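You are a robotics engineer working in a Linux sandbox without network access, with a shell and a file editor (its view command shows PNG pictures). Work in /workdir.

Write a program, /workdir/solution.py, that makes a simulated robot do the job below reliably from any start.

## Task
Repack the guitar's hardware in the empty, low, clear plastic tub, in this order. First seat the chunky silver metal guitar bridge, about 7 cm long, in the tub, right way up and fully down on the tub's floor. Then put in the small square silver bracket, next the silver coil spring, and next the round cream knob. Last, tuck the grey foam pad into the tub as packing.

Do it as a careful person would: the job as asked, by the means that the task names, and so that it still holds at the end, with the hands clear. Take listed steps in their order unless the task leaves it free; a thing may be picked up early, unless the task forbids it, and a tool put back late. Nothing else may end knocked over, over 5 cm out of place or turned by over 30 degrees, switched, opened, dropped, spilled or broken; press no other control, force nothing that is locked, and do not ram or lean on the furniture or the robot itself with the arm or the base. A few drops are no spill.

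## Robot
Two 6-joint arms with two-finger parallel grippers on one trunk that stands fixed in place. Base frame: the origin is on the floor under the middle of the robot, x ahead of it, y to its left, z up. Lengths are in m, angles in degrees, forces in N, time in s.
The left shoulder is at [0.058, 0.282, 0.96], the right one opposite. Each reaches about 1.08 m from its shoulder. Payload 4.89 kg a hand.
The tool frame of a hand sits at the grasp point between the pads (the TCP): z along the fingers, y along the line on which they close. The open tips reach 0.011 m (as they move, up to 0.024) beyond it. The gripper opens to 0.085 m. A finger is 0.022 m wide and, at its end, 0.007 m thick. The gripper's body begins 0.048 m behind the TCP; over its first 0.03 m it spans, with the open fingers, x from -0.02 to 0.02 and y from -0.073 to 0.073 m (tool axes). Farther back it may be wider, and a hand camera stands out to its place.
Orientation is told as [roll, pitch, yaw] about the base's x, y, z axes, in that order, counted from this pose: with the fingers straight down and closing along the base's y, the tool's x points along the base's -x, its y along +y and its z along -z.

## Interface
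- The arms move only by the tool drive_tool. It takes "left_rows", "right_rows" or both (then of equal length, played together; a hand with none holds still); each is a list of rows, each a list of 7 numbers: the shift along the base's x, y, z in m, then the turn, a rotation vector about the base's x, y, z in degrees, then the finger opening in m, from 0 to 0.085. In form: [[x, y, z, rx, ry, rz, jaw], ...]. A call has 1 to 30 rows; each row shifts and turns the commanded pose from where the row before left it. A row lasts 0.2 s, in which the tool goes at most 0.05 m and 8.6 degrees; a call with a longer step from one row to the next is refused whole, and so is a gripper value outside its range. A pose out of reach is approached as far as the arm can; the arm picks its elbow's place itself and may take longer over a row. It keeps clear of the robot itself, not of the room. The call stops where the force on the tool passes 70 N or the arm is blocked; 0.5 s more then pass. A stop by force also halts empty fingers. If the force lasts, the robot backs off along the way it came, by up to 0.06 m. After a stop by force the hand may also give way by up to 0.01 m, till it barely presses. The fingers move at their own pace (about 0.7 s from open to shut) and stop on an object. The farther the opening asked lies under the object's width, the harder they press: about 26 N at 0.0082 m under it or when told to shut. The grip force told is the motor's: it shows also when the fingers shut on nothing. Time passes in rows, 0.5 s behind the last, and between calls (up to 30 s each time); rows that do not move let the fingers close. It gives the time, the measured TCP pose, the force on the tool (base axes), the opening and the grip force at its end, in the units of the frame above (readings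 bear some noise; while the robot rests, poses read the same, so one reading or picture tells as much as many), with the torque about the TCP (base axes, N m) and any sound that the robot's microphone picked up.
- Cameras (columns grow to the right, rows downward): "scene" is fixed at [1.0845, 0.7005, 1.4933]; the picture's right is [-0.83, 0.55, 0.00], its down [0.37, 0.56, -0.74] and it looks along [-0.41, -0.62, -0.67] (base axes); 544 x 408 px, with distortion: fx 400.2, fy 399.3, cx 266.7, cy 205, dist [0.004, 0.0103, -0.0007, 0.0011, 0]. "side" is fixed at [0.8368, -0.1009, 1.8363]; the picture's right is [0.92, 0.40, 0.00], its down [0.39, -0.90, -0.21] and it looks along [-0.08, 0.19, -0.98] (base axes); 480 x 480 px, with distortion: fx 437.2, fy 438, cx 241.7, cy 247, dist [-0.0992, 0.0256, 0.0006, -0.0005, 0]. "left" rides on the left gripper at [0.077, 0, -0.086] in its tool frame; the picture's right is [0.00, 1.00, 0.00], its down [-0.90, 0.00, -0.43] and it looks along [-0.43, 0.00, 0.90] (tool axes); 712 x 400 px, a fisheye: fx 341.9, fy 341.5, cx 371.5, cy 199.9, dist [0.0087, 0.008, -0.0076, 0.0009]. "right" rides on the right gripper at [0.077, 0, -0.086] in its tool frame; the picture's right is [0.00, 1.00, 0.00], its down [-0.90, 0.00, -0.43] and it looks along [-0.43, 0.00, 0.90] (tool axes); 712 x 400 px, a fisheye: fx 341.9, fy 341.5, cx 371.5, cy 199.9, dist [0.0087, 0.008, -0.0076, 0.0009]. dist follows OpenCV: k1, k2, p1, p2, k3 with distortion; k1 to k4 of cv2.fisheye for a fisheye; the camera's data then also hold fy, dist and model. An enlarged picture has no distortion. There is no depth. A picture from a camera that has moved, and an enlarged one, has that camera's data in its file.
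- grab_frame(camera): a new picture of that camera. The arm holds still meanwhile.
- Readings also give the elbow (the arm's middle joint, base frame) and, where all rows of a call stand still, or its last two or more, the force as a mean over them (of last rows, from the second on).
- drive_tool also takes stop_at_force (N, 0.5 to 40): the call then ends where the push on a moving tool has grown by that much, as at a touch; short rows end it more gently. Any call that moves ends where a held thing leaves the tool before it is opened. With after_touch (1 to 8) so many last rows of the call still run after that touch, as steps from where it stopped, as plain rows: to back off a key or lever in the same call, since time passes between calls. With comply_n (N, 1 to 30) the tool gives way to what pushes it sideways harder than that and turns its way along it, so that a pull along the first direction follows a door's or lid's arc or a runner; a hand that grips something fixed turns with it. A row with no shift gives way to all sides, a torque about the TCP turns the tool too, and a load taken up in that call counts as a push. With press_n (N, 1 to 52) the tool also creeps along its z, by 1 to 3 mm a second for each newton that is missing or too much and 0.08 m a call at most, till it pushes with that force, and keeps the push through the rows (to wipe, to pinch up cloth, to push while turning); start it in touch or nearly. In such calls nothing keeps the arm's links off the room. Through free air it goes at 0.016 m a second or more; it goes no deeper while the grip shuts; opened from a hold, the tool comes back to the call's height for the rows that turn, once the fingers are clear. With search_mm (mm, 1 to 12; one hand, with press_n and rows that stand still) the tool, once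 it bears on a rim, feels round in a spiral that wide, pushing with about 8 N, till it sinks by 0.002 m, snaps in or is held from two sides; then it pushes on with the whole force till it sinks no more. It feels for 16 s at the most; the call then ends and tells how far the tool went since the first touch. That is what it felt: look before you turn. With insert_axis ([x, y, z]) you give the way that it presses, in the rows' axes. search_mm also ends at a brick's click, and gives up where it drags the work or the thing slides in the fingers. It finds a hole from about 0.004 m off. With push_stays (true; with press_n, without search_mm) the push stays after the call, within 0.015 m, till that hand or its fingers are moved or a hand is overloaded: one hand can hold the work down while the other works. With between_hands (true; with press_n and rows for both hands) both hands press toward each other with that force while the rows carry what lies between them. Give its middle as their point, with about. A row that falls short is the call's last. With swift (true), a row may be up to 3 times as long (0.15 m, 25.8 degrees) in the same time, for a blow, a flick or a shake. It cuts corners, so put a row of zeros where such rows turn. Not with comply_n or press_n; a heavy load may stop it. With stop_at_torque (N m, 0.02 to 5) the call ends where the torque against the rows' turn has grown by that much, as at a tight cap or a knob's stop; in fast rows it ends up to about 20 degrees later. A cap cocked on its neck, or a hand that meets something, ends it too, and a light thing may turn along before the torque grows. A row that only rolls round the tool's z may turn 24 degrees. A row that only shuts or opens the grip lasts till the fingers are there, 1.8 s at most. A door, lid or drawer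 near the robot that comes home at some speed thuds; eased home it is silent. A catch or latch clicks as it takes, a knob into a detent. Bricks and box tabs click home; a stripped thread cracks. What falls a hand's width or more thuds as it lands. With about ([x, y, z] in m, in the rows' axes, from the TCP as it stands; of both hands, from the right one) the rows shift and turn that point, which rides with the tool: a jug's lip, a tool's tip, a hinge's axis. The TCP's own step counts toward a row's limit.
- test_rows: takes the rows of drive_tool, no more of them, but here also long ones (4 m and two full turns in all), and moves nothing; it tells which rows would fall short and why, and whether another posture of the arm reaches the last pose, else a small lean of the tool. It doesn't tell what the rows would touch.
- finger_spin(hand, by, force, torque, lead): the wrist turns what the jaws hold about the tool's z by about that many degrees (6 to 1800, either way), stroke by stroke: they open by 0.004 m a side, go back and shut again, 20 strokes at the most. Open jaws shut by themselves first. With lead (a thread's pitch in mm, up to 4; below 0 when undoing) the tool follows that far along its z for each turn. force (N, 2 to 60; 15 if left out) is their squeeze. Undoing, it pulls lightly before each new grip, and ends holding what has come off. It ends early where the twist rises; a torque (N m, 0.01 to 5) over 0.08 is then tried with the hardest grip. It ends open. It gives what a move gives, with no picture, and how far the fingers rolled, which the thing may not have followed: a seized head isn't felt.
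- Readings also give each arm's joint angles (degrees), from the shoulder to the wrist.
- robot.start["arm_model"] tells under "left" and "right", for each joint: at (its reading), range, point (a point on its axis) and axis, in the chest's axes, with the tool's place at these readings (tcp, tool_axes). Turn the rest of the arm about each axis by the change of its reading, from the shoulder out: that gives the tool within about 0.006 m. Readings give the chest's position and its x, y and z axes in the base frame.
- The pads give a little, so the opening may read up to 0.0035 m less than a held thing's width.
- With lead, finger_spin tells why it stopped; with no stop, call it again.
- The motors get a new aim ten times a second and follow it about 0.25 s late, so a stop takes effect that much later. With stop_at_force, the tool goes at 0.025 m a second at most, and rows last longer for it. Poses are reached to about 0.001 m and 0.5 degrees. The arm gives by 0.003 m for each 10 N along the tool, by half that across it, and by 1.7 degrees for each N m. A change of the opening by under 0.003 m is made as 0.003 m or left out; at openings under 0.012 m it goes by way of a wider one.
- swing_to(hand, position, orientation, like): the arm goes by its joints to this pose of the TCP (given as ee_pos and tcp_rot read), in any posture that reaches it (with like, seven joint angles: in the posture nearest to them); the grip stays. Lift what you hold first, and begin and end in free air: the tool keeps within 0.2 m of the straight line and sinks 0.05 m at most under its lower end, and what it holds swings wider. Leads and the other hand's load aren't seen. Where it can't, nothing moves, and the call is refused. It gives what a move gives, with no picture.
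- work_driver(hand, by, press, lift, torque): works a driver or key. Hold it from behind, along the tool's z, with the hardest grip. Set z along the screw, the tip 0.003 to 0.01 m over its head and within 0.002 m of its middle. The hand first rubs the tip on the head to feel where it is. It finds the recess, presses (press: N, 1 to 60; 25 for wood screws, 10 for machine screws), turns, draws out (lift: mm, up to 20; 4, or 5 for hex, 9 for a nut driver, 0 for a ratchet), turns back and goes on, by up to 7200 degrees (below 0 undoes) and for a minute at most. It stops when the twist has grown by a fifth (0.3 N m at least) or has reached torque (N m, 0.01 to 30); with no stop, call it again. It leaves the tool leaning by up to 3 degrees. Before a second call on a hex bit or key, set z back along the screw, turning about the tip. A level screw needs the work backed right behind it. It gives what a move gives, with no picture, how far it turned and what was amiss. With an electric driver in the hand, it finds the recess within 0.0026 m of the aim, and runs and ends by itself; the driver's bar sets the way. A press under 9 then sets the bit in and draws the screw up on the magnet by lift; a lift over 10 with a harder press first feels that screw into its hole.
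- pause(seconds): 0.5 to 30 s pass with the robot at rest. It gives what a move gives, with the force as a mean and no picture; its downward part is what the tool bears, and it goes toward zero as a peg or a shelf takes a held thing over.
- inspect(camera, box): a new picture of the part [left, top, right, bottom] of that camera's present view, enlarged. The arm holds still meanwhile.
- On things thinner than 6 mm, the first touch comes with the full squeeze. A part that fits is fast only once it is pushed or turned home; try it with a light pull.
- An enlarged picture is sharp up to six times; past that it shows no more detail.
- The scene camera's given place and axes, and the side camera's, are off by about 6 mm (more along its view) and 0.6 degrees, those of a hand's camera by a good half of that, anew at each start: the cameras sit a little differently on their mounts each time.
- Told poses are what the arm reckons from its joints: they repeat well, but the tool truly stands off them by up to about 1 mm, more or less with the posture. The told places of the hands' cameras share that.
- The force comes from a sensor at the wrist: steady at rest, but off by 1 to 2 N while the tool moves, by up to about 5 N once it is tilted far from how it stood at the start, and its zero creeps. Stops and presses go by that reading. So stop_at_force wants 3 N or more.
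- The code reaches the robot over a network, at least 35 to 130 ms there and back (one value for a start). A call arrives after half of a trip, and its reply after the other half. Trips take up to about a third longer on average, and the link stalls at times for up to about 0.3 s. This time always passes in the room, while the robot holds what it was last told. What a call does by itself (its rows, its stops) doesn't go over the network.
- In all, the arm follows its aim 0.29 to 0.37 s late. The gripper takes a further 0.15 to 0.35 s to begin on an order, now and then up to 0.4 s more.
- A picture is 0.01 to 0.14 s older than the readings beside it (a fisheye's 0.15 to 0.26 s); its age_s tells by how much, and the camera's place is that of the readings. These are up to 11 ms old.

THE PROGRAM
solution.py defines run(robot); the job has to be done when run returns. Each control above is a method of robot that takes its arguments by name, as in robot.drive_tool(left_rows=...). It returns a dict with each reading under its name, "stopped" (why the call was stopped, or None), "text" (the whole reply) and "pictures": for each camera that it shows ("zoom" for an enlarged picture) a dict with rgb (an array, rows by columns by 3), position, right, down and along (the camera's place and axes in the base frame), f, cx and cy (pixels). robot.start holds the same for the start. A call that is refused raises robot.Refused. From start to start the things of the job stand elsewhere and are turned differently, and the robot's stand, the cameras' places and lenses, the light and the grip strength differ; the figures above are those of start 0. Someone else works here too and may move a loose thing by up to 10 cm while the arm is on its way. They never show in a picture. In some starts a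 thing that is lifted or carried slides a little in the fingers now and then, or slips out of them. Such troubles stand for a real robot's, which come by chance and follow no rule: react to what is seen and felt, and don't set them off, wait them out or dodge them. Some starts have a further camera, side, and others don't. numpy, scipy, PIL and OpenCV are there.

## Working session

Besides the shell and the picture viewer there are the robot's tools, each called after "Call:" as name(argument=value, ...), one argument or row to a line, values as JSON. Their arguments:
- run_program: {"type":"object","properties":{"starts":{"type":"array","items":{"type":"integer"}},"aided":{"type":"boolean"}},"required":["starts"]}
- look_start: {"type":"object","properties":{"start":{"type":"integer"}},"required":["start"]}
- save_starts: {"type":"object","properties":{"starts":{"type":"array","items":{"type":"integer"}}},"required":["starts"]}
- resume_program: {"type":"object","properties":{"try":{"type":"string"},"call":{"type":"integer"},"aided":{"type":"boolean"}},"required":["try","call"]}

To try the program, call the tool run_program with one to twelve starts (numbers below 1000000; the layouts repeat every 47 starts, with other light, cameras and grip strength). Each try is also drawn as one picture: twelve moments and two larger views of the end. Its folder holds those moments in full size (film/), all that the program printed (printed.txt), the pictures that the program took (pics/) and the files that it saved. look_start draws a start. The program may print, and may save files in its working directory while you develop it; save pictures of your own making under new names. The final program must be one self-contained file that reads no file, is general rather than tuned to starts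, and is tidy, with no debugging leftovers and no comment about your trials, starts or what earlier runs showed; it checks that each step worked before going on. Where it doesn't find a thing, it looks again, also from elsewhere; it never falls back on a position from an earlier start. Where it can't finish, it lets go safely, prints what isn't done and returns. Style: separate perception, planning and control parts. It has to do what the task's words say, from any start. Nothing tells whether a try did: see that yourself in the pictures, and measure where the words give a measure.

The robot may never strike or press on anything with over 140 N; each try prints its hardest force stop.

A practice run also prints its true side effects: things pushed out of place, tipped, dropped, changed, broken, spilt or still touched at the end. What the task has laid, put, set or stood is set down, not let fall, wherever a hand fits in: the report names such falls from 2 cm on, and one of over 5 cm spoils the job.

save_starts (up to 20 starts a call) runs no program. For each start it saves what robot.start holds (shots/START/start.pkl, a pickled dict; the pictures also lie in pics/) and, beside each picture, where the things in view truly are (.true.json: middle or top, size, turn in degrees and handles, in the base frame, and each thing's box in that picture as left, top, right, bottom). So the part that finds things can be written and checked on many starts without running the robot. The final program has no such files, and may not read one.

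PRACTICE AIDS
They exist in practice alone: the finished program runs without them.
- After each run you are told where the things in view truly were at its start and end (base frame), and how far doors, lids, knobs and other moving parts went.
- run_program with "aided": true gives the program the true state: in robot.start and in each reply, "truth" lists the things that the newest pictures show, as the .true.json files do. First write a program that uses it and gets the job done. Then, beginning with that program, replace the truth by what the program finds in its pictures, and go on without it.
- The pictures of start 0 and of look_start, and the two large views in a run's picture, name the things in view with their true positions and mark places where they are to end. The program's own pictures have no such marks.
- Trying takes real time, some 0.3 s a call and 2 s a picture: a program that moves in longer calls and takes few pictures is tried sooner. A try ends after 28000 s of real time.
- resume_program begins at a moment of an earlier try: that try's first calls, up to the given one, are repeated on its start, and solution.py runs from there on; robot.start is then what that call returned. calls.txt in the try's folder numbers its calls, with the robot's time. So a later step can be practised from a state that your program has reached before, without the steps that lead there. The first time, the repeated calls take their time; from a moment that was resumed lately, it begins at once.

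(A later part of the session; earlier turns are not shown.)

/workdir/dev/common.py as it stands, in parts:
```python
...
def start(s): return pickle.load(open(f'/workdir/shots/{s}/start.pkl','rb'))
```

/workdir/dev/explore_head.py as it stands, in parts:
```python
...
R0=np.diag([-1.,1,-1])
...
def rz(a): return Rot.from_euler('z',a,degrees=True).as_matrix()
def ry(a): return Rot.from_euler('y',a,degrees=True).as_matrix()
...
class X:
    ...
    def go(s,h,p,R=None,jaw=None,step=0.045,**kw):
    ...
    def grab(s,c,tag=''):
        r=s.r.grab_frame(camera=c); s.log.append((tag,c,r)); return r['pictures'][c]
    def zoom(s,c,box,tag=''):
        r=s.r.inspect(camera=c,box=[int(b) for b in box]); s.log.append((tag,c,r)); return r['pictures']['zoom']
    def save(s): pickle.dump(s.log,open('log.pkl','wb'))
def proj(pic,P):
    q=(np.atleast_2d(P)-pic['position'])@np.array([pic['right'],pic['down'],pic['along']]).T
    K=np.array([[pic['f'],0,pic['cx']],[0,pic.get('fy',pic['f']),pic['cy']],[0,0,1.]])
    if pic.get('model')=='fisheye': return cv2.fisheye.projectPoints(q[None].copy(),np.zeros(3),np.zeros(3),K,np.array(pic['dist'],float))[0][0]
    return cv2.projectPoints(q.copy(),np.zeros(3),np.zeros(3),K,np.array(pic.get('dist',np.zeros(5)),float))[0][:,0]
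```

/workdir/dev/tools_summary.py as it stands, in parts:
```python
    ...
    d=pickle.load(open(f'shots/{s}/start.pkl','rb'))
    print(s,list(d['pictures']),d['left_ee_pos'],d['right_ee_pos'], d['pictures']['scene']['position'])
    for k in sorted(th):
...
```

```bash
cd /workdir; ls runs/004_start0 runs/004_start0/pics | tr '\n' ' '; head -c 3500 runs/004_start0/printed.txt | tail -c 1800; cat > dev/sheet.py <<'E'
import cv2,numpy as np,sys
def sheet(ims,out,cols=3,w=520,h=None,labels=None):
    h=h or w; o=[]
    for i,im in enumerate(ims):
        if isinstance(im,str): im=cv2.imread(im)
        if im.ndim==2: im=cv2.cvtColor(im,cv2.COLOR_GRAY2BGR)
        s=min(w/im.shape[1],h/im.shape[0]); im=cv2.resize(im,None,fx=s,fy=s,interpolation=cv2.INTER_AREA if s<1 else cv2.INTER_LINEAR)
        c=np.zeros((h,w,3),np.uint8); c[:im.shape[0],:im.shape[1]]=im[:h,:w]
        if labels: cv2.putText(c,str(labels[i]),(4,14),0,0.45,(0,255,255),1)
        o.append(c)
    while len(o)%cols: o.append(np.zeros((h,w,3),np.uint8))
    cv2.imwrite(out,np.vstack([np.hstack(o[i:i+cols]) for i in range(0,len(o),cols)]))
if __name__=='__main__':
    sheet(sys.argv[5:],sys.argv[1],int(sys.argv[2]),int(sys.argv[3]),int(sys.argv[4]),[a.split('/')[-1] for a in sys.argv[5:]])
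E
python3 dev/sheet.py view/a.png 4 400 400 runs/004_start0/pics/*zoom*.png
```

```text
runs/004_start0: calls.txt film film.png log.pkl pics printed.txt solution.py  runs/004_start0/pics: 000_left.json 000_left.png 000_right.json 000_right.png 000_scene.json 000_scene.png 000_side.json 000_side.png 001_zoom.json 001_zoom.png 002_zoom.json 002_zoom.png 003_zoom.json 003_zoom.png 004_zoom.json 004_zoom.png 005_zoom.json 005_zoom.png 006_zoom.json 006_zoom.png 008_right.json 008_right.png 009_zoom.json 009_zoom.png 011_right.json 011_right.png 013_zoom.json 013_zoom.png 015_right.json 015_right.png 016_zoom.json 016_zoom.png 020_left.json 020_left.png 021_zoom.json 021_zoom.png 023_left.json 023_left.png 024_zoom.json 024_zoom.png 027_left.json 027_left.png 028_zoom.json 028_zoom.png , 1.4933]), 'right': array([-0.8349,  0.5505,  0.    ]), 'down': array([ 0.371 ,  0.5627, -0.7387]), 'along': array([-0.4066, -0.6167, -0.674 ]), 'f': 1815.3, 'cx': 670.0, 'cy': 236.4, 'age_s': 0.021, 'rgb': (410, 544, 3)}
{'position': array([1.0845, 0.7005, 1.4933]), 'right': array([-0.8349,  0.5505,  0.    ]), 'down': array([ 0.371 ,  0.5627, -0.7387]), 'along': array([-0.4066, -0.6167, -0.674 ]), 'f': 4085.4, 'cx': 1504.5, 'cy': 623.9, 'age_s': 0.049, 'rgb': (410, 544, 3)}
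{'position': array([1.0845, 0.7005, 1.4933]), 'right': array([-0.8349,  0.5505,  0.    ]), 'down': array([ 0.371 ,  0.5627, -0.7387]), 'along': array([-0.4066, -0.6167, -0.674 ]), 'f': 4085.4, 'cx': 1157.8, 'cy': -378.8, 'age_s': 0.023, 'rgb': (410, 544, 3)}
{'position': array([1.0845, 0.7005, 1.4933]), 'right': array([-0.8349,  0.5505,  0.    ]), 'down': array([ 0.371 ,  0.5627, -0.7387]), 'along': array([-0.4066, -0.6167, -0.674 ]), 'f': 4085.4, 'cx': 207.7, 'cy': -777.6, 'age_s': 0.04, 'rgb': (410, 544, 3)}
{'position': array([1.0845, 0.7005, 1.4933]), 'right': array([-0.8349,  0.5505,  0.    ]), 'down': array([ 0.371 ,  0.5627, -0.7387]), 'along': array([-0.4066, -0.6167, -0.674 ]), 'f': 2729.1, 'cx': 434.1, 'cy': -902.3, 'age_s': 0.024, 'rgb': (410, 544, 3)}
6.82 times; it has an f, cx and cy of its own
right goal [ 0.782 -0.177  0.9  ] got [0.782, -0.1772, 0.8996] [0.0, -4.9, 0.0] None [-0.7, 0.2, 0.7] 0.0851 []
{'position': array([ 0.6977, -0.1768,  0.9786]), 'right': array([9.0e-04, 1.0e+00, 1.9e-03]), 'down': array([ 0.8603, -0.0018,  0.5098]), 'along': array([ 0.5098,  0.0011, -0.8603]), 'f': 1133.5, 'cx': 357.9, 'cy': 277.1, 'age_s': 0.169, 'rgb': (712, 712, 3)}
right goal [ 0.83  -0.269  0.9  ] got [0.8297, -0.2689, 0.9003] [0.1, -5.0, 0.0] None [-0.6, 0.3, 0.4] 0.0851 []
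{'position': a
```

View /workdir/view/a.png

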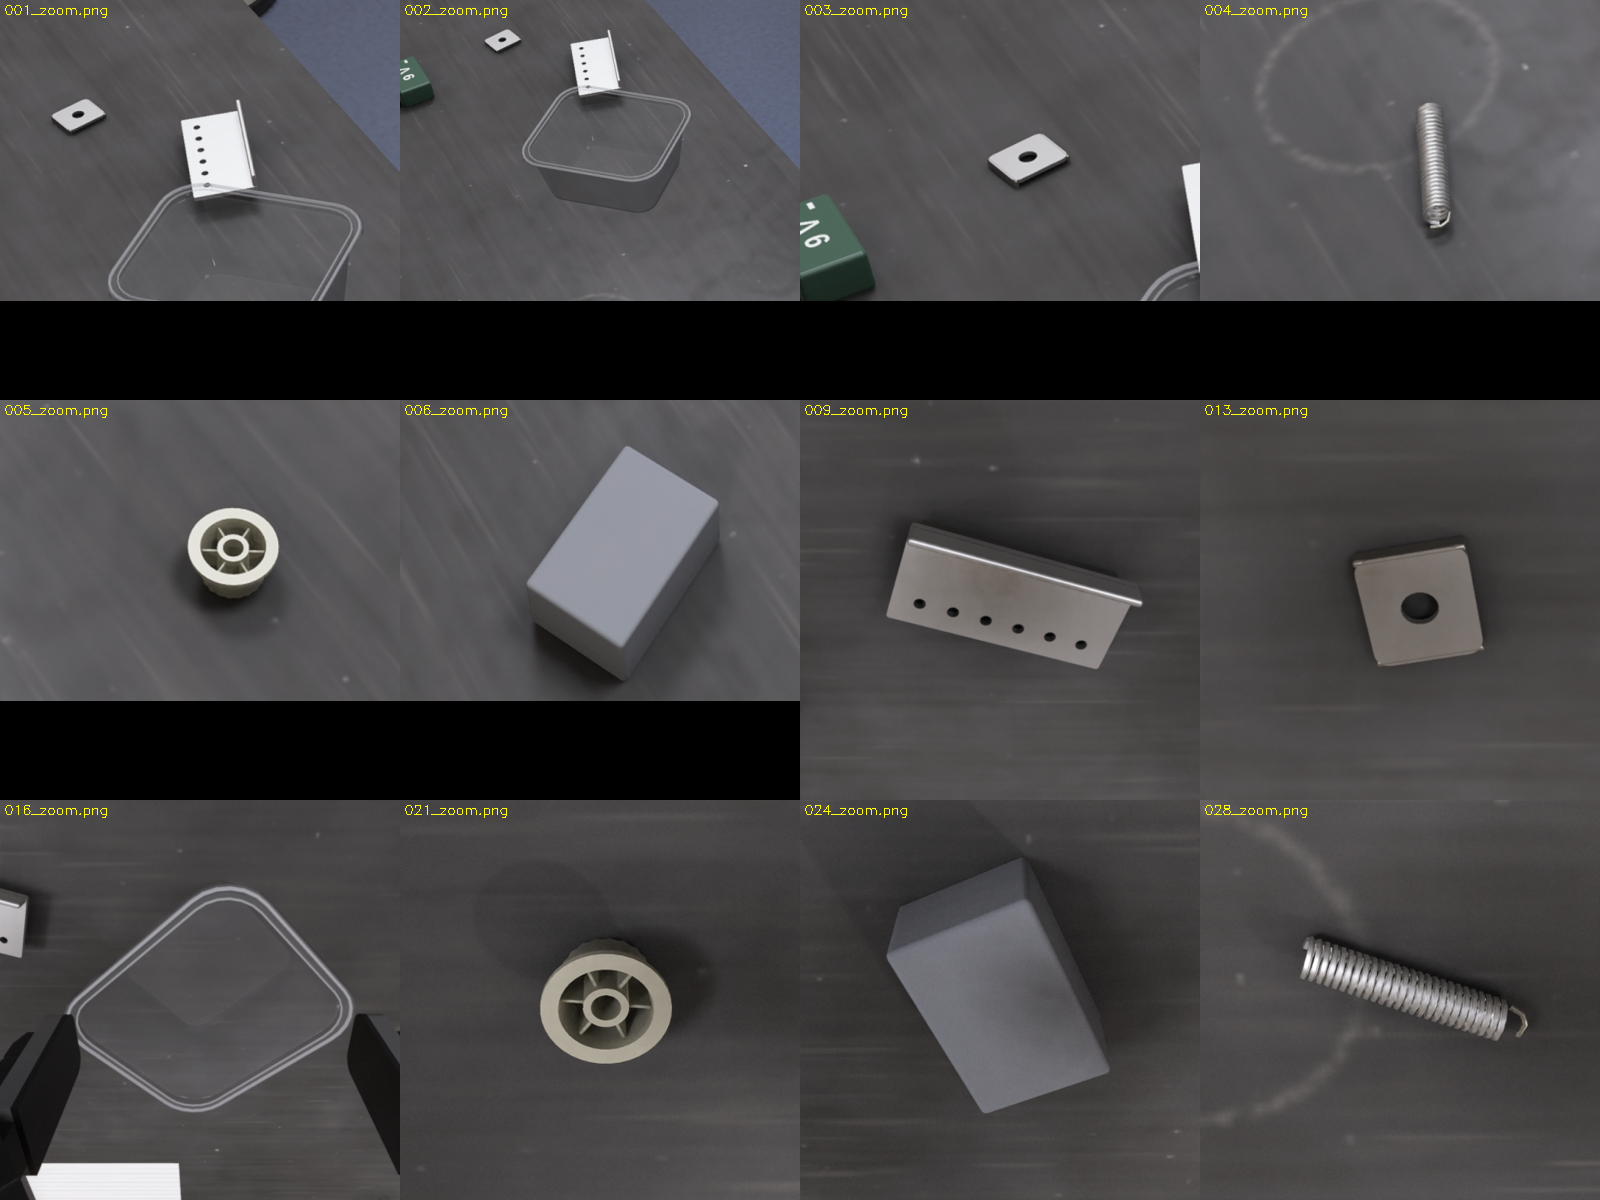

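```bash
cd /workdir; cat dev/explore_head.py > solution.py; cat >> solution.py <<'E'
def campose(cam,yaw,down):
    R=rz(yaw)@ry(-(64.5-down))@R0
    return np.array(cam)-R@np.array([0.077,0,-0.086]),R
def run(robot):
    x=X(robot)
    def shot(h,k,cam,hw,down=0):
        c=np.array(x.T[k]['centre']); yaw=np.degrees(np.arctan2(c[1]-cam[1],c[0]-cam[0]))
        x.go(h,*campose(cam,yaw,down))
        p=x.grab(h,k); u=proj(p,c)[0]
        x.zoom(h,[u[0]-hw,u[1]-hw*0.6,u[0]+hw,u[1]+hw*0.6],k)
    x.go('left',[0.5,0.45,1.1])
    x.go('right',*campose([0.55,-0.1,1.0],-18,0))
    shot('right','bridge',[0.812-0.2*np.cos(np.radians(18)),-0.177+0.2*np.sin(np.radians(18)),0.86],75)
    shot('right','bridge',[0.6,-0.36,0.85],55)
    shot('right','tub',[0.62,-0.26,0.85],70)
    x.go('right',*campose([0.55,-0.3,1.0],0,0))
    x.go('right',[0.55,-0.3,1.1],R0)
    # gripper seen by the scene camera
    sc=robot.start['pictures']['scene']
    P=np.array([0.75,0.25,1.0])
    v=P-sc['position']; v/=np.linalg.norm(v)
    yaw=np.degrees(np.arctan2(-v[1],-v[0])); el=np.degrees(np.arcsin(-v[2]))
    R=rz(yaw)@ry(-el)@R0
    for jaw in (0.085,0.04,0.0):
        x.go('left',P,R,jaw=jaw); x.last=robot.pause(seconds=1)
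        u=proj(sc,P-R[:,2]*0.05)[0]
        x.zoom('scene',[u[0]-70,u[1]-60,u[0]+70,u[1]+60],'grip')
        x.grab('left','grip')
    R=R@rz(90)
    x.go('left',P,R,jaw=0.04); x.last=robot.pause(seconds=1)
    x.zoom('scene',[u[0]-90,u[1]-90,u[0]+90,u[1]+60],'grip')
    x.save()
E
```

```text
(no output)
```

Call:
run_program(
  starts=[0],
  aided=true,
)

```text
start 0: the program ran to its end; ended at 33 s after 28 calls; force stops 0; side effects: none; picture: runs/005_start0/film.png
truly, at the start (base frame, m): guitar bridge middle [0.812, -0.177, 0.811], turned 72.0 degrees; clear hardware tub top [0.851, -0.054, 0.803], turned -44.0 degrees; jack bracket middle [0.86, -0.269, 0.802], turned 10.0 degrees; clear hardware tub middle [0.851, -0.054, 0.824], turned -48.0 degrees; tremolo spring middle [0.931, 0.123, 0.804], turned 69.0 degrees; control knob middle [0.818, 0.32, 0.806], turned -96.0 degrees; grey foam cleaning pad middle [0.94, 0.408, 0.814]
truly, at the end (base frame, m): guitar bridge middle [0.812, -0.177, 0.811], turned 72.0 degrees; clear hardware tub top [0.851, -0.054, 0.803], turned -44.0 degrees; jack bracket middle [0.86, -0.269, 0.802], turned 10.0 degrees; clear hardware tub middle [0.851, -0.054, 0.824], turned -48.0 degrees; tremolo spring middle [0.931, 0.123, 0.804], turned 69.0 degrees; control knob middle [0.818, 0.32, 0.806], turned -96.0 degrees; grey foam cleaning pad middle [0.94, 0.408, 0.814]; third tuning peg middle [1.098, 0.317, 0.833], turned to 0.0 degrees (shut 0.0, open 360.0); second tuning peg middle [1.099, 0.351, 0.833], turned to 0.0 degrees (shut 0.0, open 360.0); first tuning peg middle [1.099, 0.385, 0.833], turned to 0.0 degrees (shut 0.0, open 360.0); third string post middle [1.129, 0.317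, 0.857], turned to 0.0 degrees (shut 0.0, open 360.0); second string post middle [1.129, 0.351, 0.857], turned to 0.0 degrees (shut 0.0, open 360.0); first string post middle [1.129, 0.385, 0.857], turned to 0.0 degrees (shut 0.0, open 360.0); sixth string post middle [1.171, 0.317, 0.857], turned to -0.0 degrees (shut 0.0, open 360.0)
truly, parts that move: third tuning peg turns from 0 (shut) to 360 (open) degrees: 0 at the start, 0 to 0 on the way, 0 at the end; second tuning peg turns from 0 (shut) to 360 (open) degrees: 0 at the start, 0 to 0 on the way, 0 at the end; first tuning peg turns from 0 (shut) to 360 (open) degrees: 0 at the start, 0 to 0 on the way, 0 at the end; third string post turns from 0 (shut) to 360 (open) degrees: 0 at the start, 0 to 0 on the way, 0 at the end; second string post turns from 0 (shut) to 360 (open) degrees: 0 at the start, 0 to 0 on the way, 0 at the end; first string post turns from 0 (shut) to 360 (open) degrees: 0 at the start, 0 to 0 on the way, 0 at the end; sixth string post turns from 0 (shut) to 360 (open) degrees: -0 at the start, -0 to -0 on the way, -0 at the end
left goal [0.5  0.45 1.1 ] got [0.4991, 0.4502, 1.0997] [-0.3, -0.1, 0.0] None [-0.1, 0.2, 0.0] 0.0851 []
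right goal [ 0.6554 -0.1342  1.0325] got [0.6548, -0.1342, 1.0329] [0.3, -64.5, -18.2] None [-1.4, 1.0, -1.2] 0.0851 []
right goal [ 0.7271 -0.1494  0.8925] got [0.7271, -0.1489, 0.8912] [0.0, -64.5, -18.2] None [-1.9, 1.4, -1.1] 0.0851 []
right goal [ 0.6839 -0.2876  0.8825] got [0.6838, -0.2869, 0.8827] [-0.7, -64.6, 41.5] None [0.2, 2.3, 0.5] 0.0851 []
right goal [ 0.7027 -0.1863  0.8825] got [0.7034, -0.1868, 0.8825] [-0.2, -64.3, 42.2] None [-0.8, 1.9, 1.1] 0.0851 []
right goal [ 0.6608 -0.3     1.0325] got [0.6601, -0.3008, 1.0324] [0.7, -64.5, -0.7] None [-1.0, 2.2, -1.3] 0.0851 []
right goal [ 0.55 -0.3   1.1 ] got [0.5501, -0.2992, 1.1005] [-0.3, -0.5, -0.1] None [0.2, -0.4, 0.0] 0.0851 []
left goal [0.75 0.25 1.  ] got [0.7503, 0.2515, 0.9998] [-0.1, -41.4, 53.3] None [0.5, -0.4, 2.1] 0.0851 []
left goal [0.75 0.25 1.  ] got [0.7497, 0.2486, 1.0] [0.0, -41.4, 53.3] None [-0.1, -0.1, 2.2] 0.0403 []
left goal [0.75 0.25 1.  ] got [0.7496, 0.2498, 1.0002] [-0.1, -41.0, 53.7] None [0.1, -0.4, 1.6] 0.0 []
left goal [0.75 0.25 1.  ] got [0.7496, 0.25, 1.0] [41.3, 0.2, -36.5] None [0.6, -0.4, 2.0] 0.04 []
```

```bash
cd /workdir; python3 dev/sheet.py view/a.png 3 540 440 runs/005_start0/pics/*zoom*.png $(ls runs/005_start0/pics/*left.png | tail -2)
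```

```text
(no output)
```

View /workdir/view/a.png

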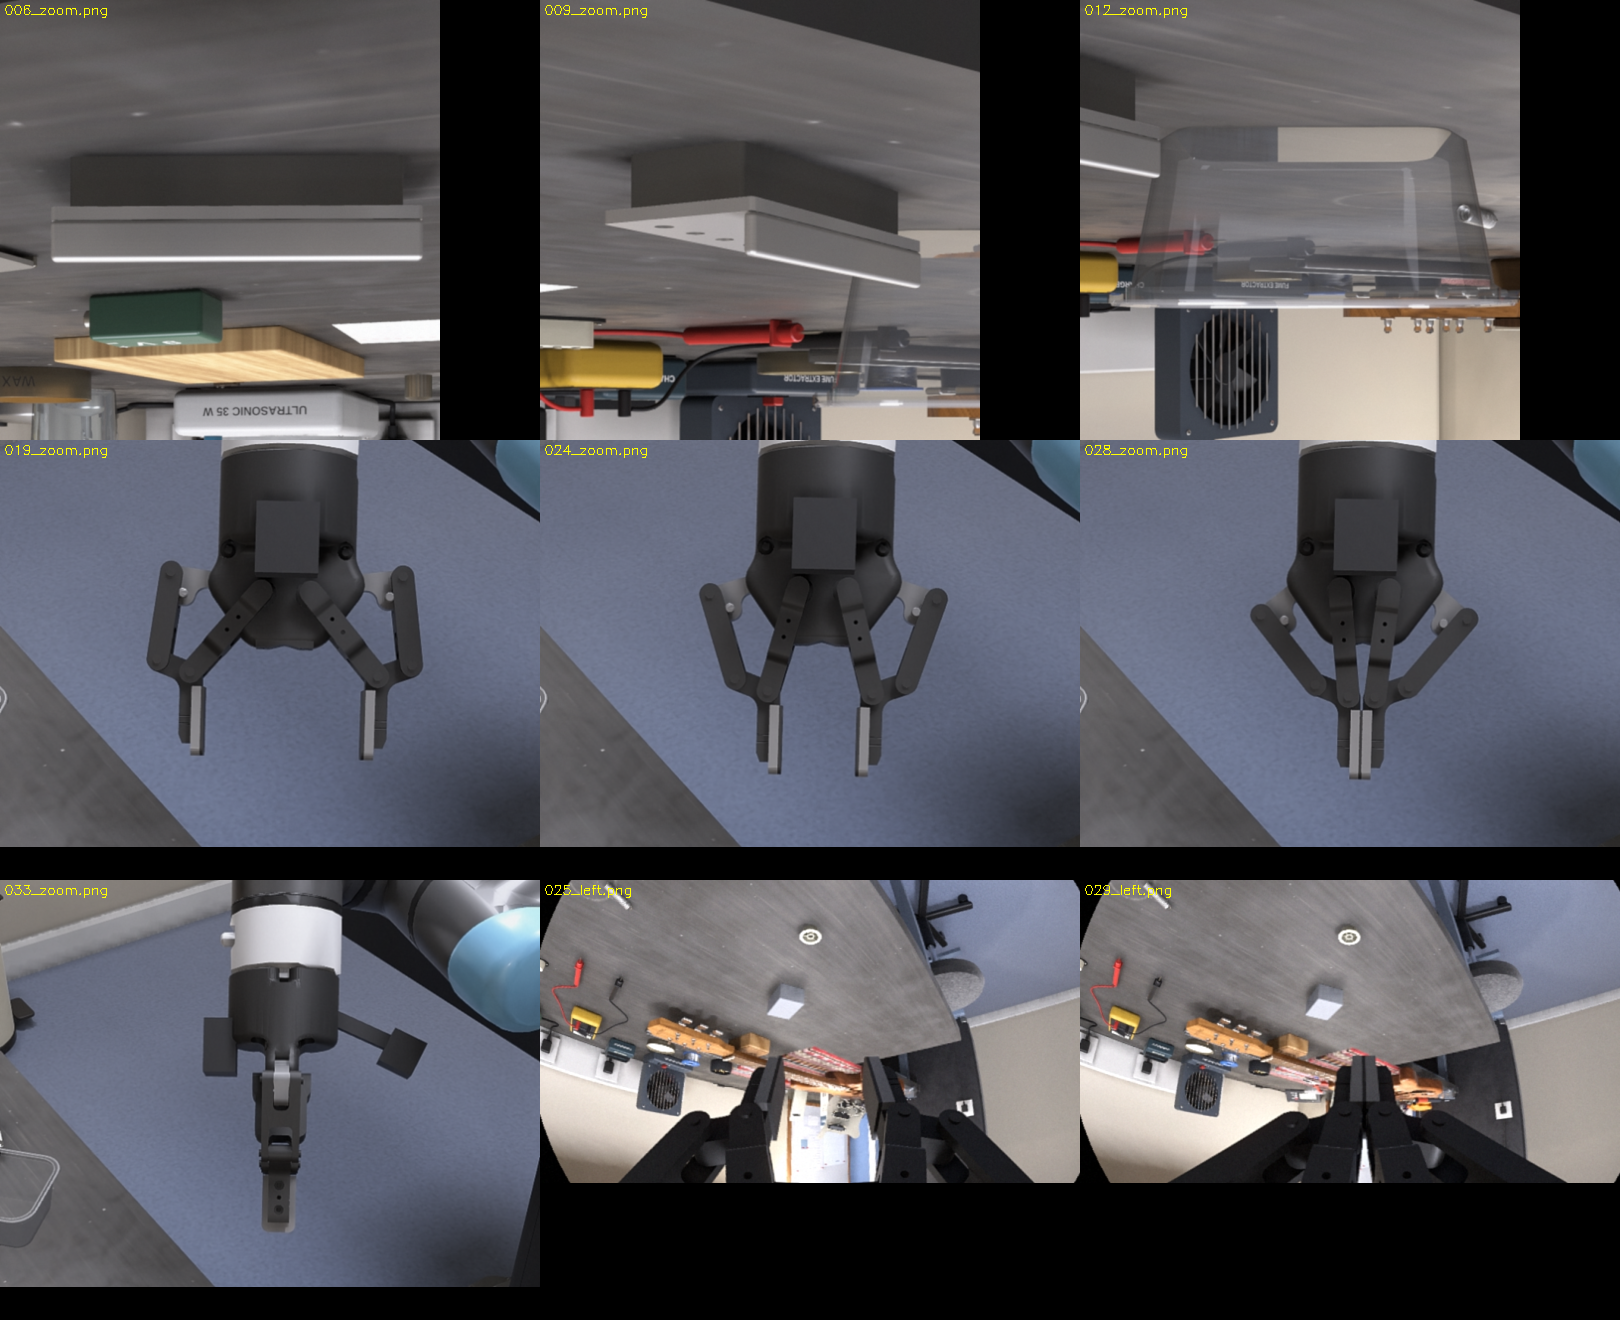

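```bash
cd /workdir; cat > dev/meas.py <<'E'
import pickle,sys; sys.path.insert(0,'dev')
from explore_head import *
from sheet import sheet
def plane(pic,o,a,b,ra,rb,res=0.0002,grid=0.01):
    A,B=np.meshgrid(np.arange(ra[0],ra[1],res),np.arange(rb[1],rb[0],-res))
    P=o+A[...,None]*a+B[...,None]*b
    uv=proj(pic,P.reshape(-1,3)).reshape(*A.shape,2).astype(np.float32)
    im=cv2.remap(pic['rgb'][...,::-1],uv[...,0],uv[...,1],cv2.INTER_LINEAR)
    im=(255*(im/255.)**0.6).astype(np.uint8); g=im.copy()
    for x in np.arange(np.ceil(ra[0]/grid),ra[1]/grid): 
        u=int(round((x*grid-ra[0])/res)); cv2.line(g,(u,0),(u,9999),(0,255,0),1); cv2.putText(im,f'{x*grid*1000:.0f}',(u+2,12),0,.4,(0,0,255))
    for y in np.arange(np.ceil(rb[0]/grid),rb[1]/grid): 
        v=int(round((rb[1]-y*grid)/res)); cv2.line(g,(0,v),(9999,v),(0,255,0),1); cv2.putText(im,f'{y*grid*1000:.0f}',(2,v-2),0,.4,(0,0,255))
    return cv2.addWeighted(im,.75,g,.25,0)
if __name__=='__main__':
    L=pickle.load(open('runs/005_start0/log.pkl','rb')); Z=[(t,r) for t,c,r in L if 'zoom' in r['pictures']]
    ims=[]
    t,r=Z[4]; R=Rot.from_euler('xyz',r['left_tcp_rot'],degrees=True).as_matrix()@R0
    ims.append(plane(r['pictures']['zoom'],np.array(r['left_ee_pos']),R[:,1],-R[:,2],(-.08,.08),(-.04,.1),0.00025))
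    t,r=Z[6]; R=Rot.from_euler('xyz',r['left_tcp_rot'],degrees=True).as_matrix()@R0
    ims.append(plane(r['pictures']['zoom'],np.array(r['left_ee_pos']),R[:,0],-R[:,2],(-.06,.11),(-.04,.17),0.0003))
    ez=np.array([0,0,1.]); a=rz(72)[:,0]; n=rz(72)[:,1]
    ims.append(plane(Z[0][1]['pictures']['zoom'],np.array([.812,-.177,.8])+n*.017,a,ez,(-.045,.045),(-.01,.03),0.00012,.005))
    a=rz(-48)[:,0]
    ims.append(plane(Z[2][1]['pictures']['zoom'],np.array([.851,-.054,.8])-rz(-48)[:,1]*0.015,a,ez,(-.06,.06),(-.02,.06),0.00016,.005))
    sheet(ims,'view/a.png',2,760,640)
E
python3 dev/meas.py
```

```text
Traceback (most recent call last):
  File "/workdir/dev/meas.py", line 18, in <module>
    t,r=Z[4]; R=Rot.from_euler('xyz',r['left_tcp_rot'],degrees=True).as_matrix()@R0
                                     ~^^^^^^^^^^^^^^^^
KeyError: 'left_tcp_rot'
```

View /workdir/view/a.png

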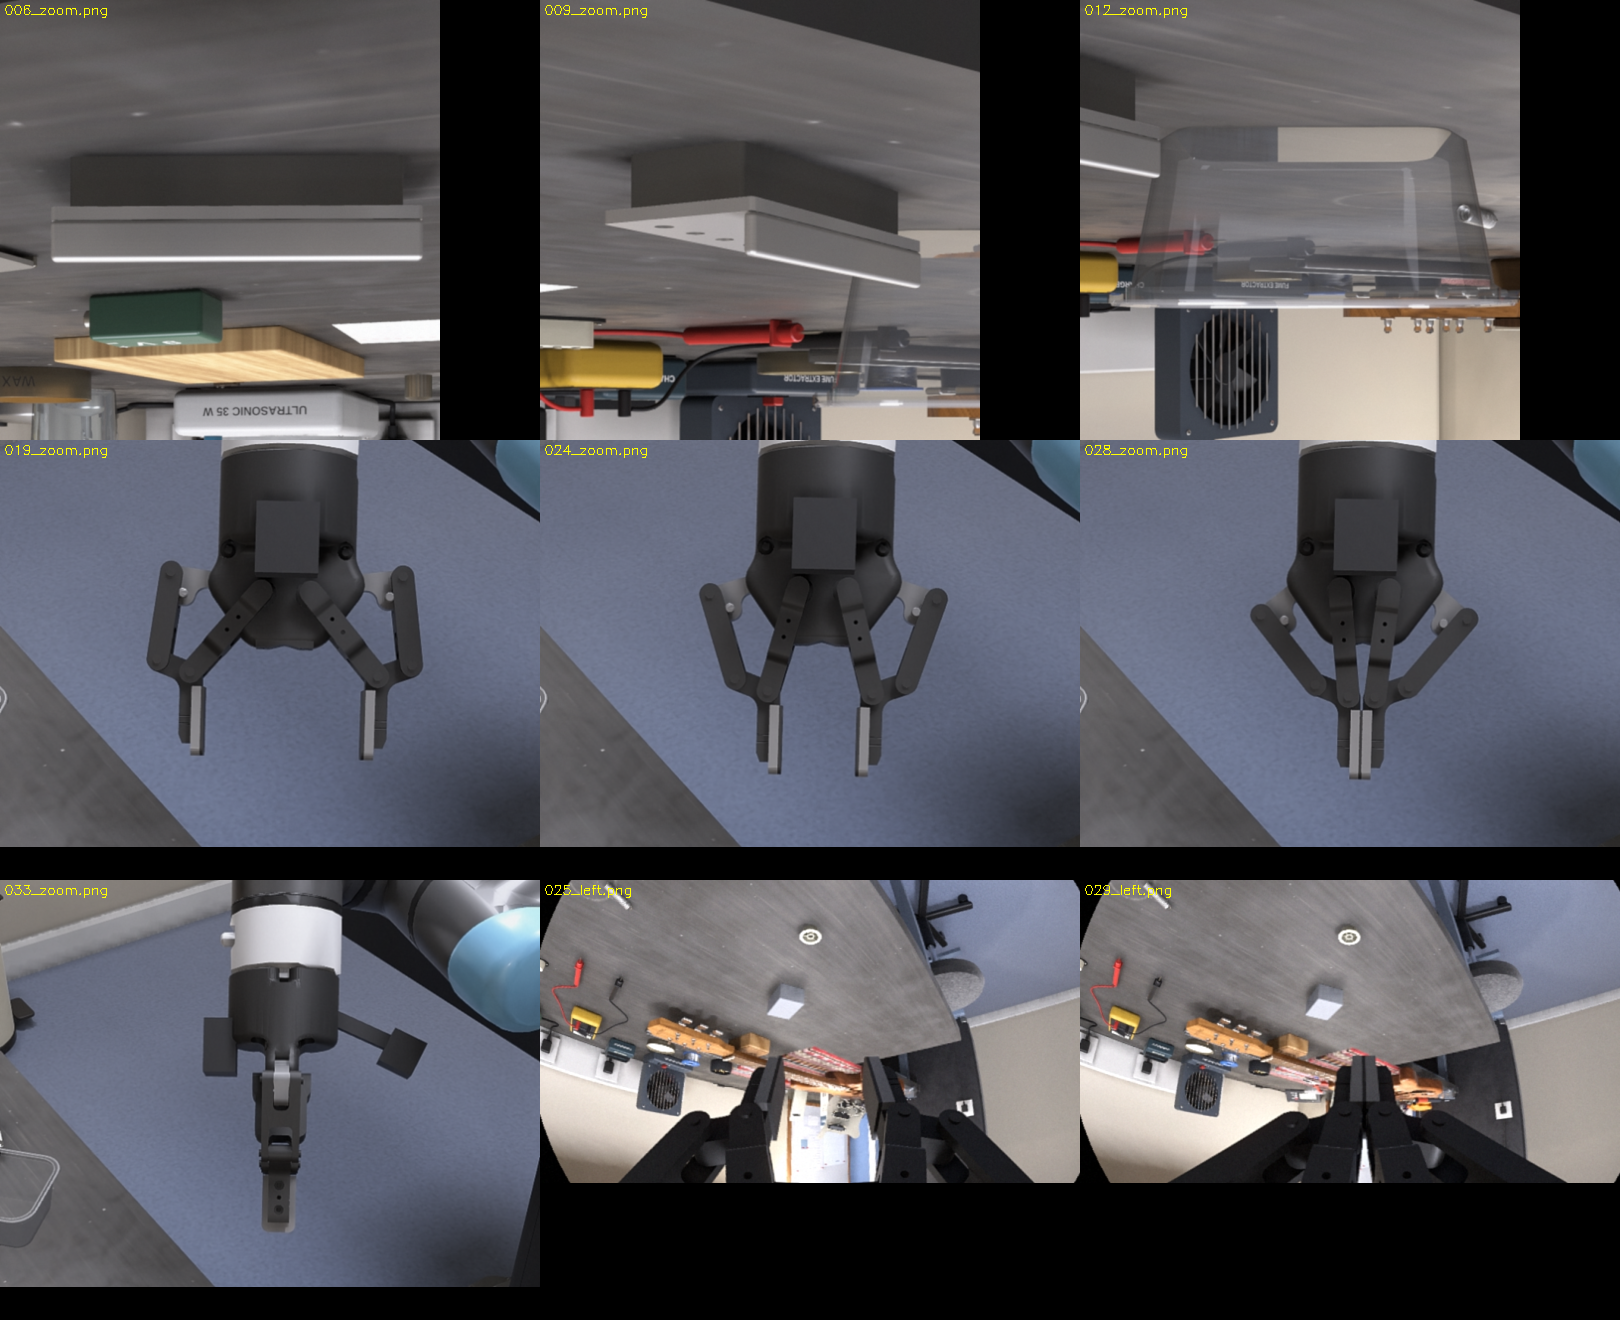

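```bash
cd /workdir; python3 - <<'E'
import re
s=open('dev/meas.py').read()
s=s.replace("t,r=Z[4]; R=Rot.from_euler('xyz',r['left_tcp_rot'],degrees=True).as_matrix()@R0","t,r=Z[4]; print(r.keys(),r['text']); r.update(left_ee_pos=[0.7497, 0.2486, 1.0]); R=Rot.from_euler('xyz',[0,-41.4,53.3],degrees=True).as_matrix()@R0")
s=s.replace("t,r=Z[6]; R=Rot.from_euler('xyz',r['left_tcp_rot'],degrees=True).as_matrix()@R0","t,r=Z[6]; r.update(left_ee_pos=[0.7496, 0.25, 1.0]); R=Rot.from_euler('xyz',[41.3,0.2,-36.5],degrees=True).as_matrix()@R0")
open('dev/meas.py','w').write(s)
E
python3 dev/meas.py && echo ok
```

```text
dict_keys(['stopped', 'text', '3.41 times; it has an f, cx and cy of its own', 'truth', 'pictures']) 3.41 times; it has an f, cx and cy of its own
ok
```

View /workdir/view/a.png

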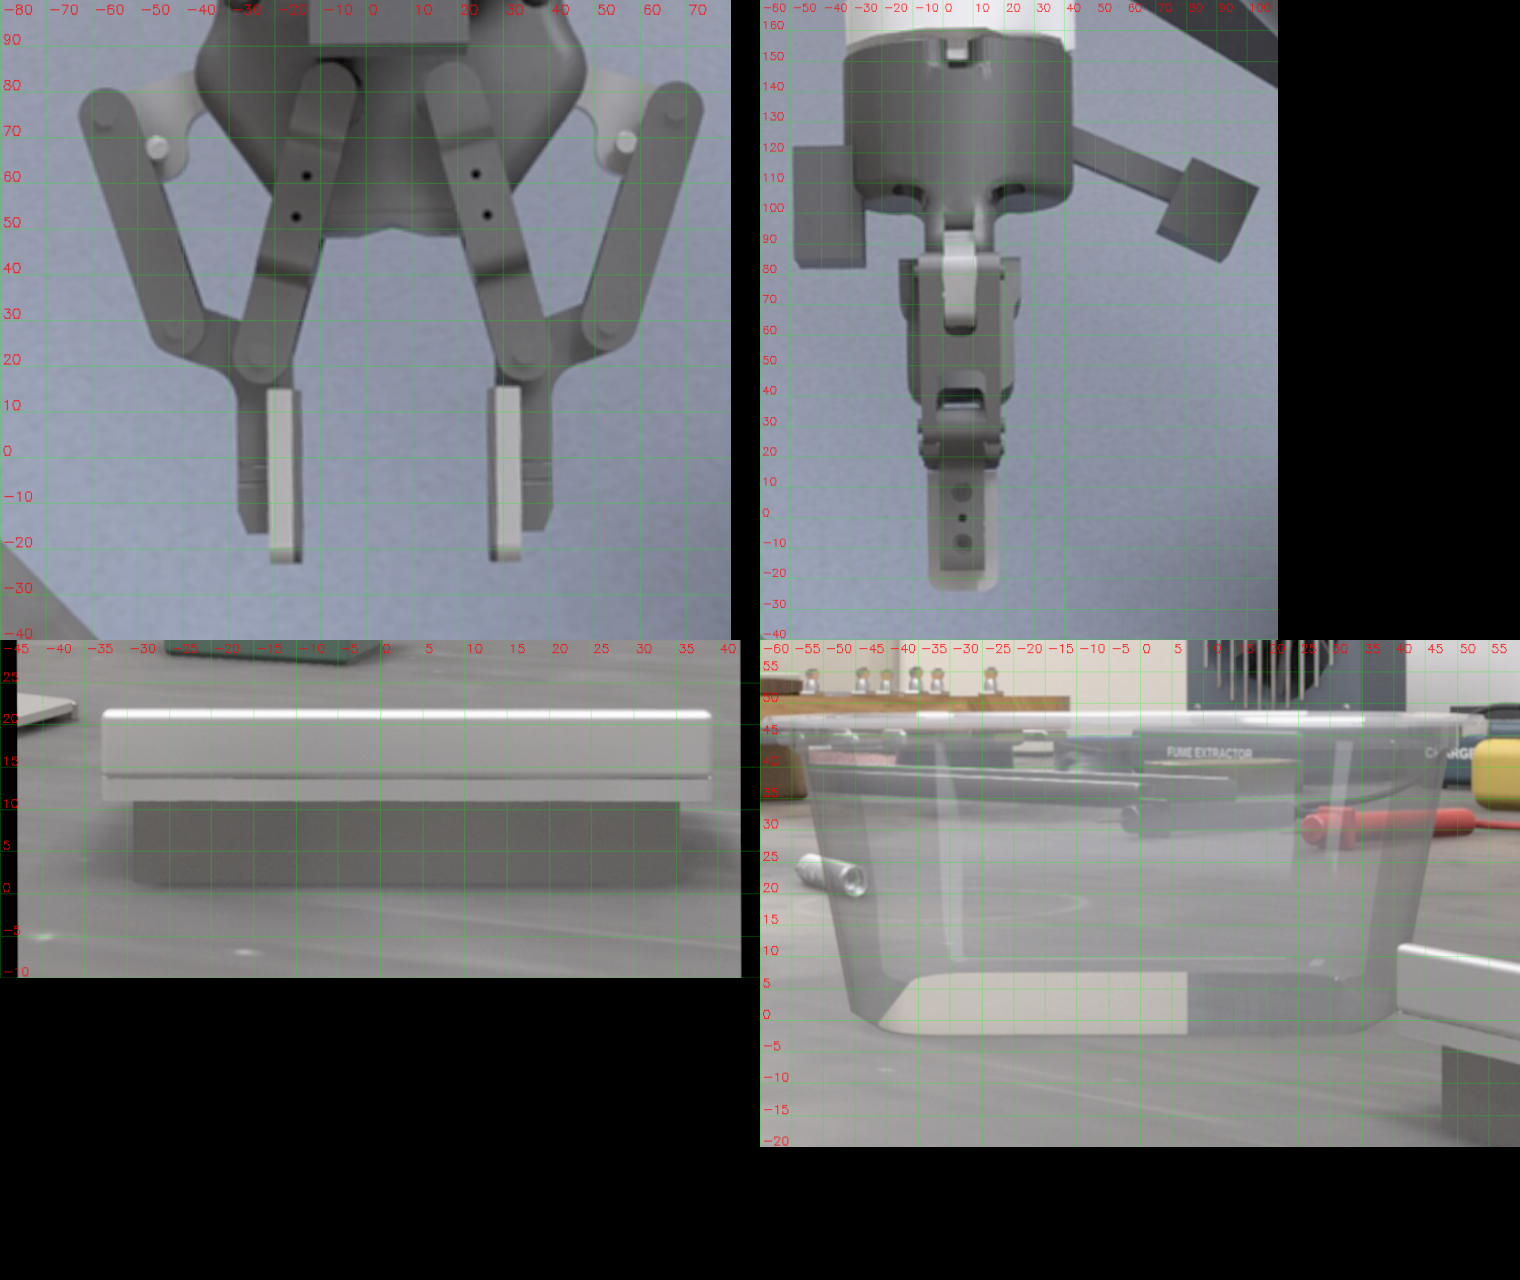

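```bash
cd /workdir; cat dev/explore_head.py > solution.py; cat >> solution.py <<'E'
def run(robot):
    x=X(robot); h='right'
    import io,contextlib
    def go(*a,**k):
        with contextlib.redirect_stdout(io.StringIO()): return x.go(*a,**k)
    def tub():
        r=robot.grab_frame(camera='side'); return [(t['centre'],t['yaw'],t['tilt']) for t in r['truth'] if 'tub' in t['name'] and 'centre' in t]
    R=rz(90)@R0
    go(h,[0.66,-0.42,0.9],R,jaw=0.02)
    for d in (3,10,18,26,34,42,50,60):
        z=0.8+0.0245-d/1000
        go(h,[0.66,-0.42,z],R); r=go(h,[0.80,-0.42,z],R,stop_at_force=3)
        print(d,r['right_ee_pos'],r['right_contact_force'],r['stopped'])
        go(h,[0.66,-0.42,z],R)
    go(h,[0.66,-0.42,0.95],R)
    c=np.array(x.T['tub']['centre'])
    for yaw in (-48,42):
        R=rz(yaw)@R0
        go(h,[c[0],c[1],0.93],R,jaw=0.0)
        r=go(h,[c[0],c[1],0.80],R,stop_at_force=3); print('floor',r['right_ee_pos'],r['right_contact_force'],r['stopped'])
        for tz in (0.806,0.815,0.825,0.835):
            go(h,[c[0],c[1],tz+0.021],R)
            for jaw in np.arange(0.015,0.0851,0.005):
                r=go(h,[c[0],c[1],tz+0.021],R,jaw=min(float(jaw),0.085))
                if r['right_grip_width']<jaw-0.0015 or abs(r['right_contact_force'][2])>4: break
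            print(yaw,tz,jaw,r['right_grip_width'],r['right_ee_pos'],r['right_contact_force'],r['right_finger_force'],r['stopped'])
            go(h,[c[0],c[1],tz+0.025],R,jaw=0.012)
        go(h,[c[0],c[1],0.93],R)
    print(r['text'])
    print(robot.test_rows(right_rows=[[0.1,0,0,0,0,0,0.05],[0.05,0,0,0,0,0,0.05]]))
E
```

```text
(no output)
```

Call:
run_program(
  starts=[0],
  aided=true,
)

```text
start 0: the program ran to its end; ended at 199 s after 120 calls; force stops 0; side effects: none; picture: runs/006_start0/film.png
truly, at the start (base frame, m): guitar bridge middle [0.812, -0.177, 0.811], turned 72.0 degrees; clear hardware tub top [0.851, -0.054, 0.803], turned -44.0 degrees; jack bracket middle [0.86, -0.269, 0.802], turned 10.0 degrees; clear hardware tub middle [0.851, -0.054, 0.824], turned -48.0 degrees; tremolo spring middle [0.931, 0.123, 0.804], turned 69.0 degrees; control knob middle [0.818, 0.32, 0.806], turned -96.0 degrees; grey foam cleaning pad middle [0.94, 0.408, 0.814]
truly, at the end (base frame, m): guitar bridge middle [0.812, -0.178, 0.811], turned 72.0 degrees; clear hardware tub top [0.835, -0.067, 0.803], turned -44.0 degrees; jack bracket middle [0.86, -0.269, 0.802], turned 10.0 degrees; clear hardware tub middle [0.835, -0.067, 0.824], turned -48.0 degrees; tremolo spring middle [0.931, 0.123, 0.804], turned 69.0 degrees; control knob middle [0.818, 0.32, 0.806], turned -96.0 degrees; grey foam cleaning pad middle [0.94, 0.408, 0.814]; nine volt battery middle [0.947, -0.252, 0.808], turned -90.0 degrees; white index card middle [1.08, -0.14, 0.8], turned -90.0 degrees; red test probe middle [1.145, 0.1, 0.806], turned -90.0 degrees; cream spare pickup middle [1.19, -0.01, 0.807], turned -82.0 degrees; maple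 finish sample middle [1.12, -0.28, 0.806], turned -86.0 degrees; black test probe middle [1.145, 0.18, 0.806], turned -90.0 degrees
truly, parts that move: ink pad lid turns from 0 (shut) to 115 (open) degrees: -0 at the start, -0 to -0 on the way, -0 at the end; third tuning peg turns from 0 (shut) to 360 (open) degrees: 0 at the start, 0 to 0 on the way, 0 at the end
ight_elbow: [0.418, -0.3102, 1.161]
right joints allow a turn about the tool's z of: [200.0, -150.0]
chest position: [0.0001, -0.0001, 0.9601]
chest axes: [[1.0, 0.0, 0.0], [0.0, 1.0, 0.0], [0.0, 0.0, 1.0]]
{'stopped': None, 'text': 'right hand would fall short: row 1, 2 (row 1: joint 3 at its end (1 is at the shoulder); short by 0.068 m and 0.0 degrees; no clear posture reaches the last pose from here)', 'right hand would fall short': 'row 1, 2 (row 1: joint 3 at its end (1 is at the shoulder); short by 0.068 m and 0.0 degrees; no clear posture reaches the last pose from here)', 'truth': [{'name': 'guitar bridge', 'centre': [0.812, -0.178, 0.811], 'size': [0.072, 0.034, 0.022], 'yaw': 72.0, 'tilt': 0, 'foot_top_z': [0.8, 0.821]}, {'name': 'clear hardware tub', 'top': [0.835, -0.067, 0.803], 'size': [0.07, 0.056], 'yaw': -44.0}, {'name': 'jack bracket', 'centre': [0.86, -0.269, 0.802], 'size': [0.024, 0.021, 0.004], 'yaw': 10.0, 'tilt': 0, 'foot_top_z': [0.8, 0.803]}, {'name': 'clear hardware tub', 'centre': [0.835, -0.067, 0.824], 'size': [0.102, 0.088, 0.048], 'yaw': -48.0, 'tilt': 0, 'foot_top_z': [0.8, 0.848]}, {'name': 'tremolo spring', 'centre': [0.931, 0.123, 0.804], 'size': [0.04, 0.008, 0.008], 'yaw': 69.0, 'tilt': 0, 'foot_top_z': [0.8, 0.808]}, {'name': 'control knob', 'centre': [0.818, 0.32, 0.806], 'size': [0.024, 0.023, 0.012], 'yaw': -96.0, 'tilt': 0, 'foot_top_z': [0.8, 0.812]}, {'name': 'grey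 foam cleaning pad', 'centre': [0.94, 0.408, 0.814], 'corners': [[0.973, 0.403, 0.818], [0.959, 0.435, 0.818], [0.907, 0.413, 0.818], [0.922, 0.38, 0.818]], 'top_z': 0.828}, {'name': 'nine volt battery', 'centre': [0.947, -0.252, 0.808], 'size': [0.048, 0.026, 0.017], 'yaw': -90.0, 'tilt': 0, 'foot_top_z': [0.8, 0.817]}, {'name': 'white index card', 'centre': [1.08, -0.14, 0.8], 'size': [0.127, 0.076, 0.0], 'yaw': -90.0, 'tilt': 0, 'foot_top_z': [0.8, 0.8]}, {'name': 'red test probe', 'centre': [1.145, 0.1, 0.806], 'size': [0.014, 0.014, 0.11], 'yaw': -90.0, 'tilt': 91, 'foot_top_z': [0.798, 0.815]}, {'name': 'cream spare pickup', 'centre': [1.19, -0.01, 0.807], 'size': [0.084, 0.021, 0.015], 'yaw': -82.0, 'tilt': 0, 'foot_top_z': [0.8, 0.815]}, {'name': 'maple finish sample', 'centre': [1.12, -0.28, 0.806], 'size': [0.12, 0.16, 0.012], 'yaw': -86.0, 'tilt': 0, 'foot_top_z': [0.8, 0.812]}, {'name': 'black test probe', 'centre': [1.145, 0.18, 0.806], 'size': [0.014, 0.014, 0.11], 'yaw': -90.0, 'tilt': 91, 'foot_top_z': [0.798, 0.815]}], 'pictures': {}}
```

```bash
cd /workdir; head -20 runs/006_start0/printed.txt | cut -c1-220; head -12 runs/006_start0/calls.txt | cut -c1-200
```

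```text
3 [0.7132, -0.4199, 0.8211] [-1.2, 0.6, 0.7] stopped in row 2 (right hand): the force on the tool changed by as much as was asked; the commanded pose now lies on the row's line, as far along as the tool got
10 [0.707, -0.4197, 0.8147] [-0.7, 0.3, 0.1] stopped in row 2 (right hand): the force on the tool changed by as much as was asked; the commanded pose now lies on the row's line, as far along as the tool got
18 [0.7068, -0.4199, 0.8064] [-2.3, 0.0, 0.4] stopped in row 2 (right hand): the force on the tool changed by as much as was asked; the commanded pose now lies on the row's line, as far along as the tool got
26 [0.7063, -0.4199, 0.7981] [-1.2, 0.7, 0.4] stopped in row 2 (right hand): the force on the tool changed by as much as was asked; the commanded pose now lies on the row's line, as far along as the tool got
34 [0.7054, -0.4202, 0.7902] [-1.7, 0.2, -0.5] stopped in row 2 (right hand): the force on the tool changed by as much as was asked; the commanded pose now lies on the row's line, as far along as the tool got
42 [0.6979, -0.42, 0.7822] [0.0, 0.0, 0.4] stopped in row 2 (right hand): the force on the tool changed by as much as was asked; the commanded pose now lies on the row's line, as far along as the tool got
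50 [0.6875, -0.4199, 0.7741] [-1.7, 0.8, 0.3] stopped in row 2 (right hand): the force on the tool changed by as much as was asked; the commanded pose now lies on the row's line, as far along as the tool got
60 [0.6826, -0.4194, 0.7652] [-0.5, -0.1, 0.0] stopped in row 1 (right hand): the force on the tool changed by as much as was asked; the commanded pose now lies on the row's line, as far along as the tool got
floor [0.8511, -0.0545, 0.8278] [-0.3, -0.2, 1.9] stopped in row 3 (right hand): the force on the tool changed by as much as was asked; the commanded pose now lies on the row's line, as far along as the tool got
-48 0.806 0.015 0.0148 [0.8507, -0.0539, 0.828] [1.1, -0.3, 5.0] 0.1 None
-48 0.815 0.06000000000000001 0.0573 [0.8514, -0.0542, 0.8362] [-0.2, 0.2, -0.2] 0.1 None
-48 0.825 0.085 0.0855 [0.8517, -0.0538, 0.8482] [0.1, 0.4, 5.0] 0.1 None
-48 0.835 0.015 0.0207 [0.8514, -0.0544, 0.859] [0.5, 1.4, 6.2] 6.4 None
floor [0.8511, -0.0536, 0.8279] [0.1, 0.0, 2.0] stopped in row 3 (right hand): the force on the tool changed by as much as was asked; the commanded pose now lies on the row's line, as far along as the tool got
42 0.806 0.015 0.0148 [0.8512, -0.0535, 0.8281] [-0.8, -0.9, 5.6] 0.1 None
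42 0.815 0.07500000000000001 0.0729 [0.8505, -0.0542, 0.8357] [-0.5, 0.2, -0.2] 0.0 None
42 0.825 0.085 0.0866 [0.8512, -0.0542, 0.8459] [-0.4, 0.0, 0.7] 0.0 None
42 0.835 0.085 0.0844 [0.8512, -0.0541, 0.8562] [-0.5, 0.2, -0.2] 0.0 None
time: 196.0
left_ee_pos: [0.524, 0.2767, 1.1096]
1 3.2 s drive_tool
2 4.3 s drive_tool
3 7.6 s drive_tool
4 8.7 s drive_tool
5 9.7 s drive_tool
6 12.7 s drive_tool
7 13.8 s drive_tool
8 14.8 s drive_tool
9 17.7 s drive_tool
10 18.9 s drive_tool
11 19.9 s drive_tool
12 22.8 s drive_tool
```

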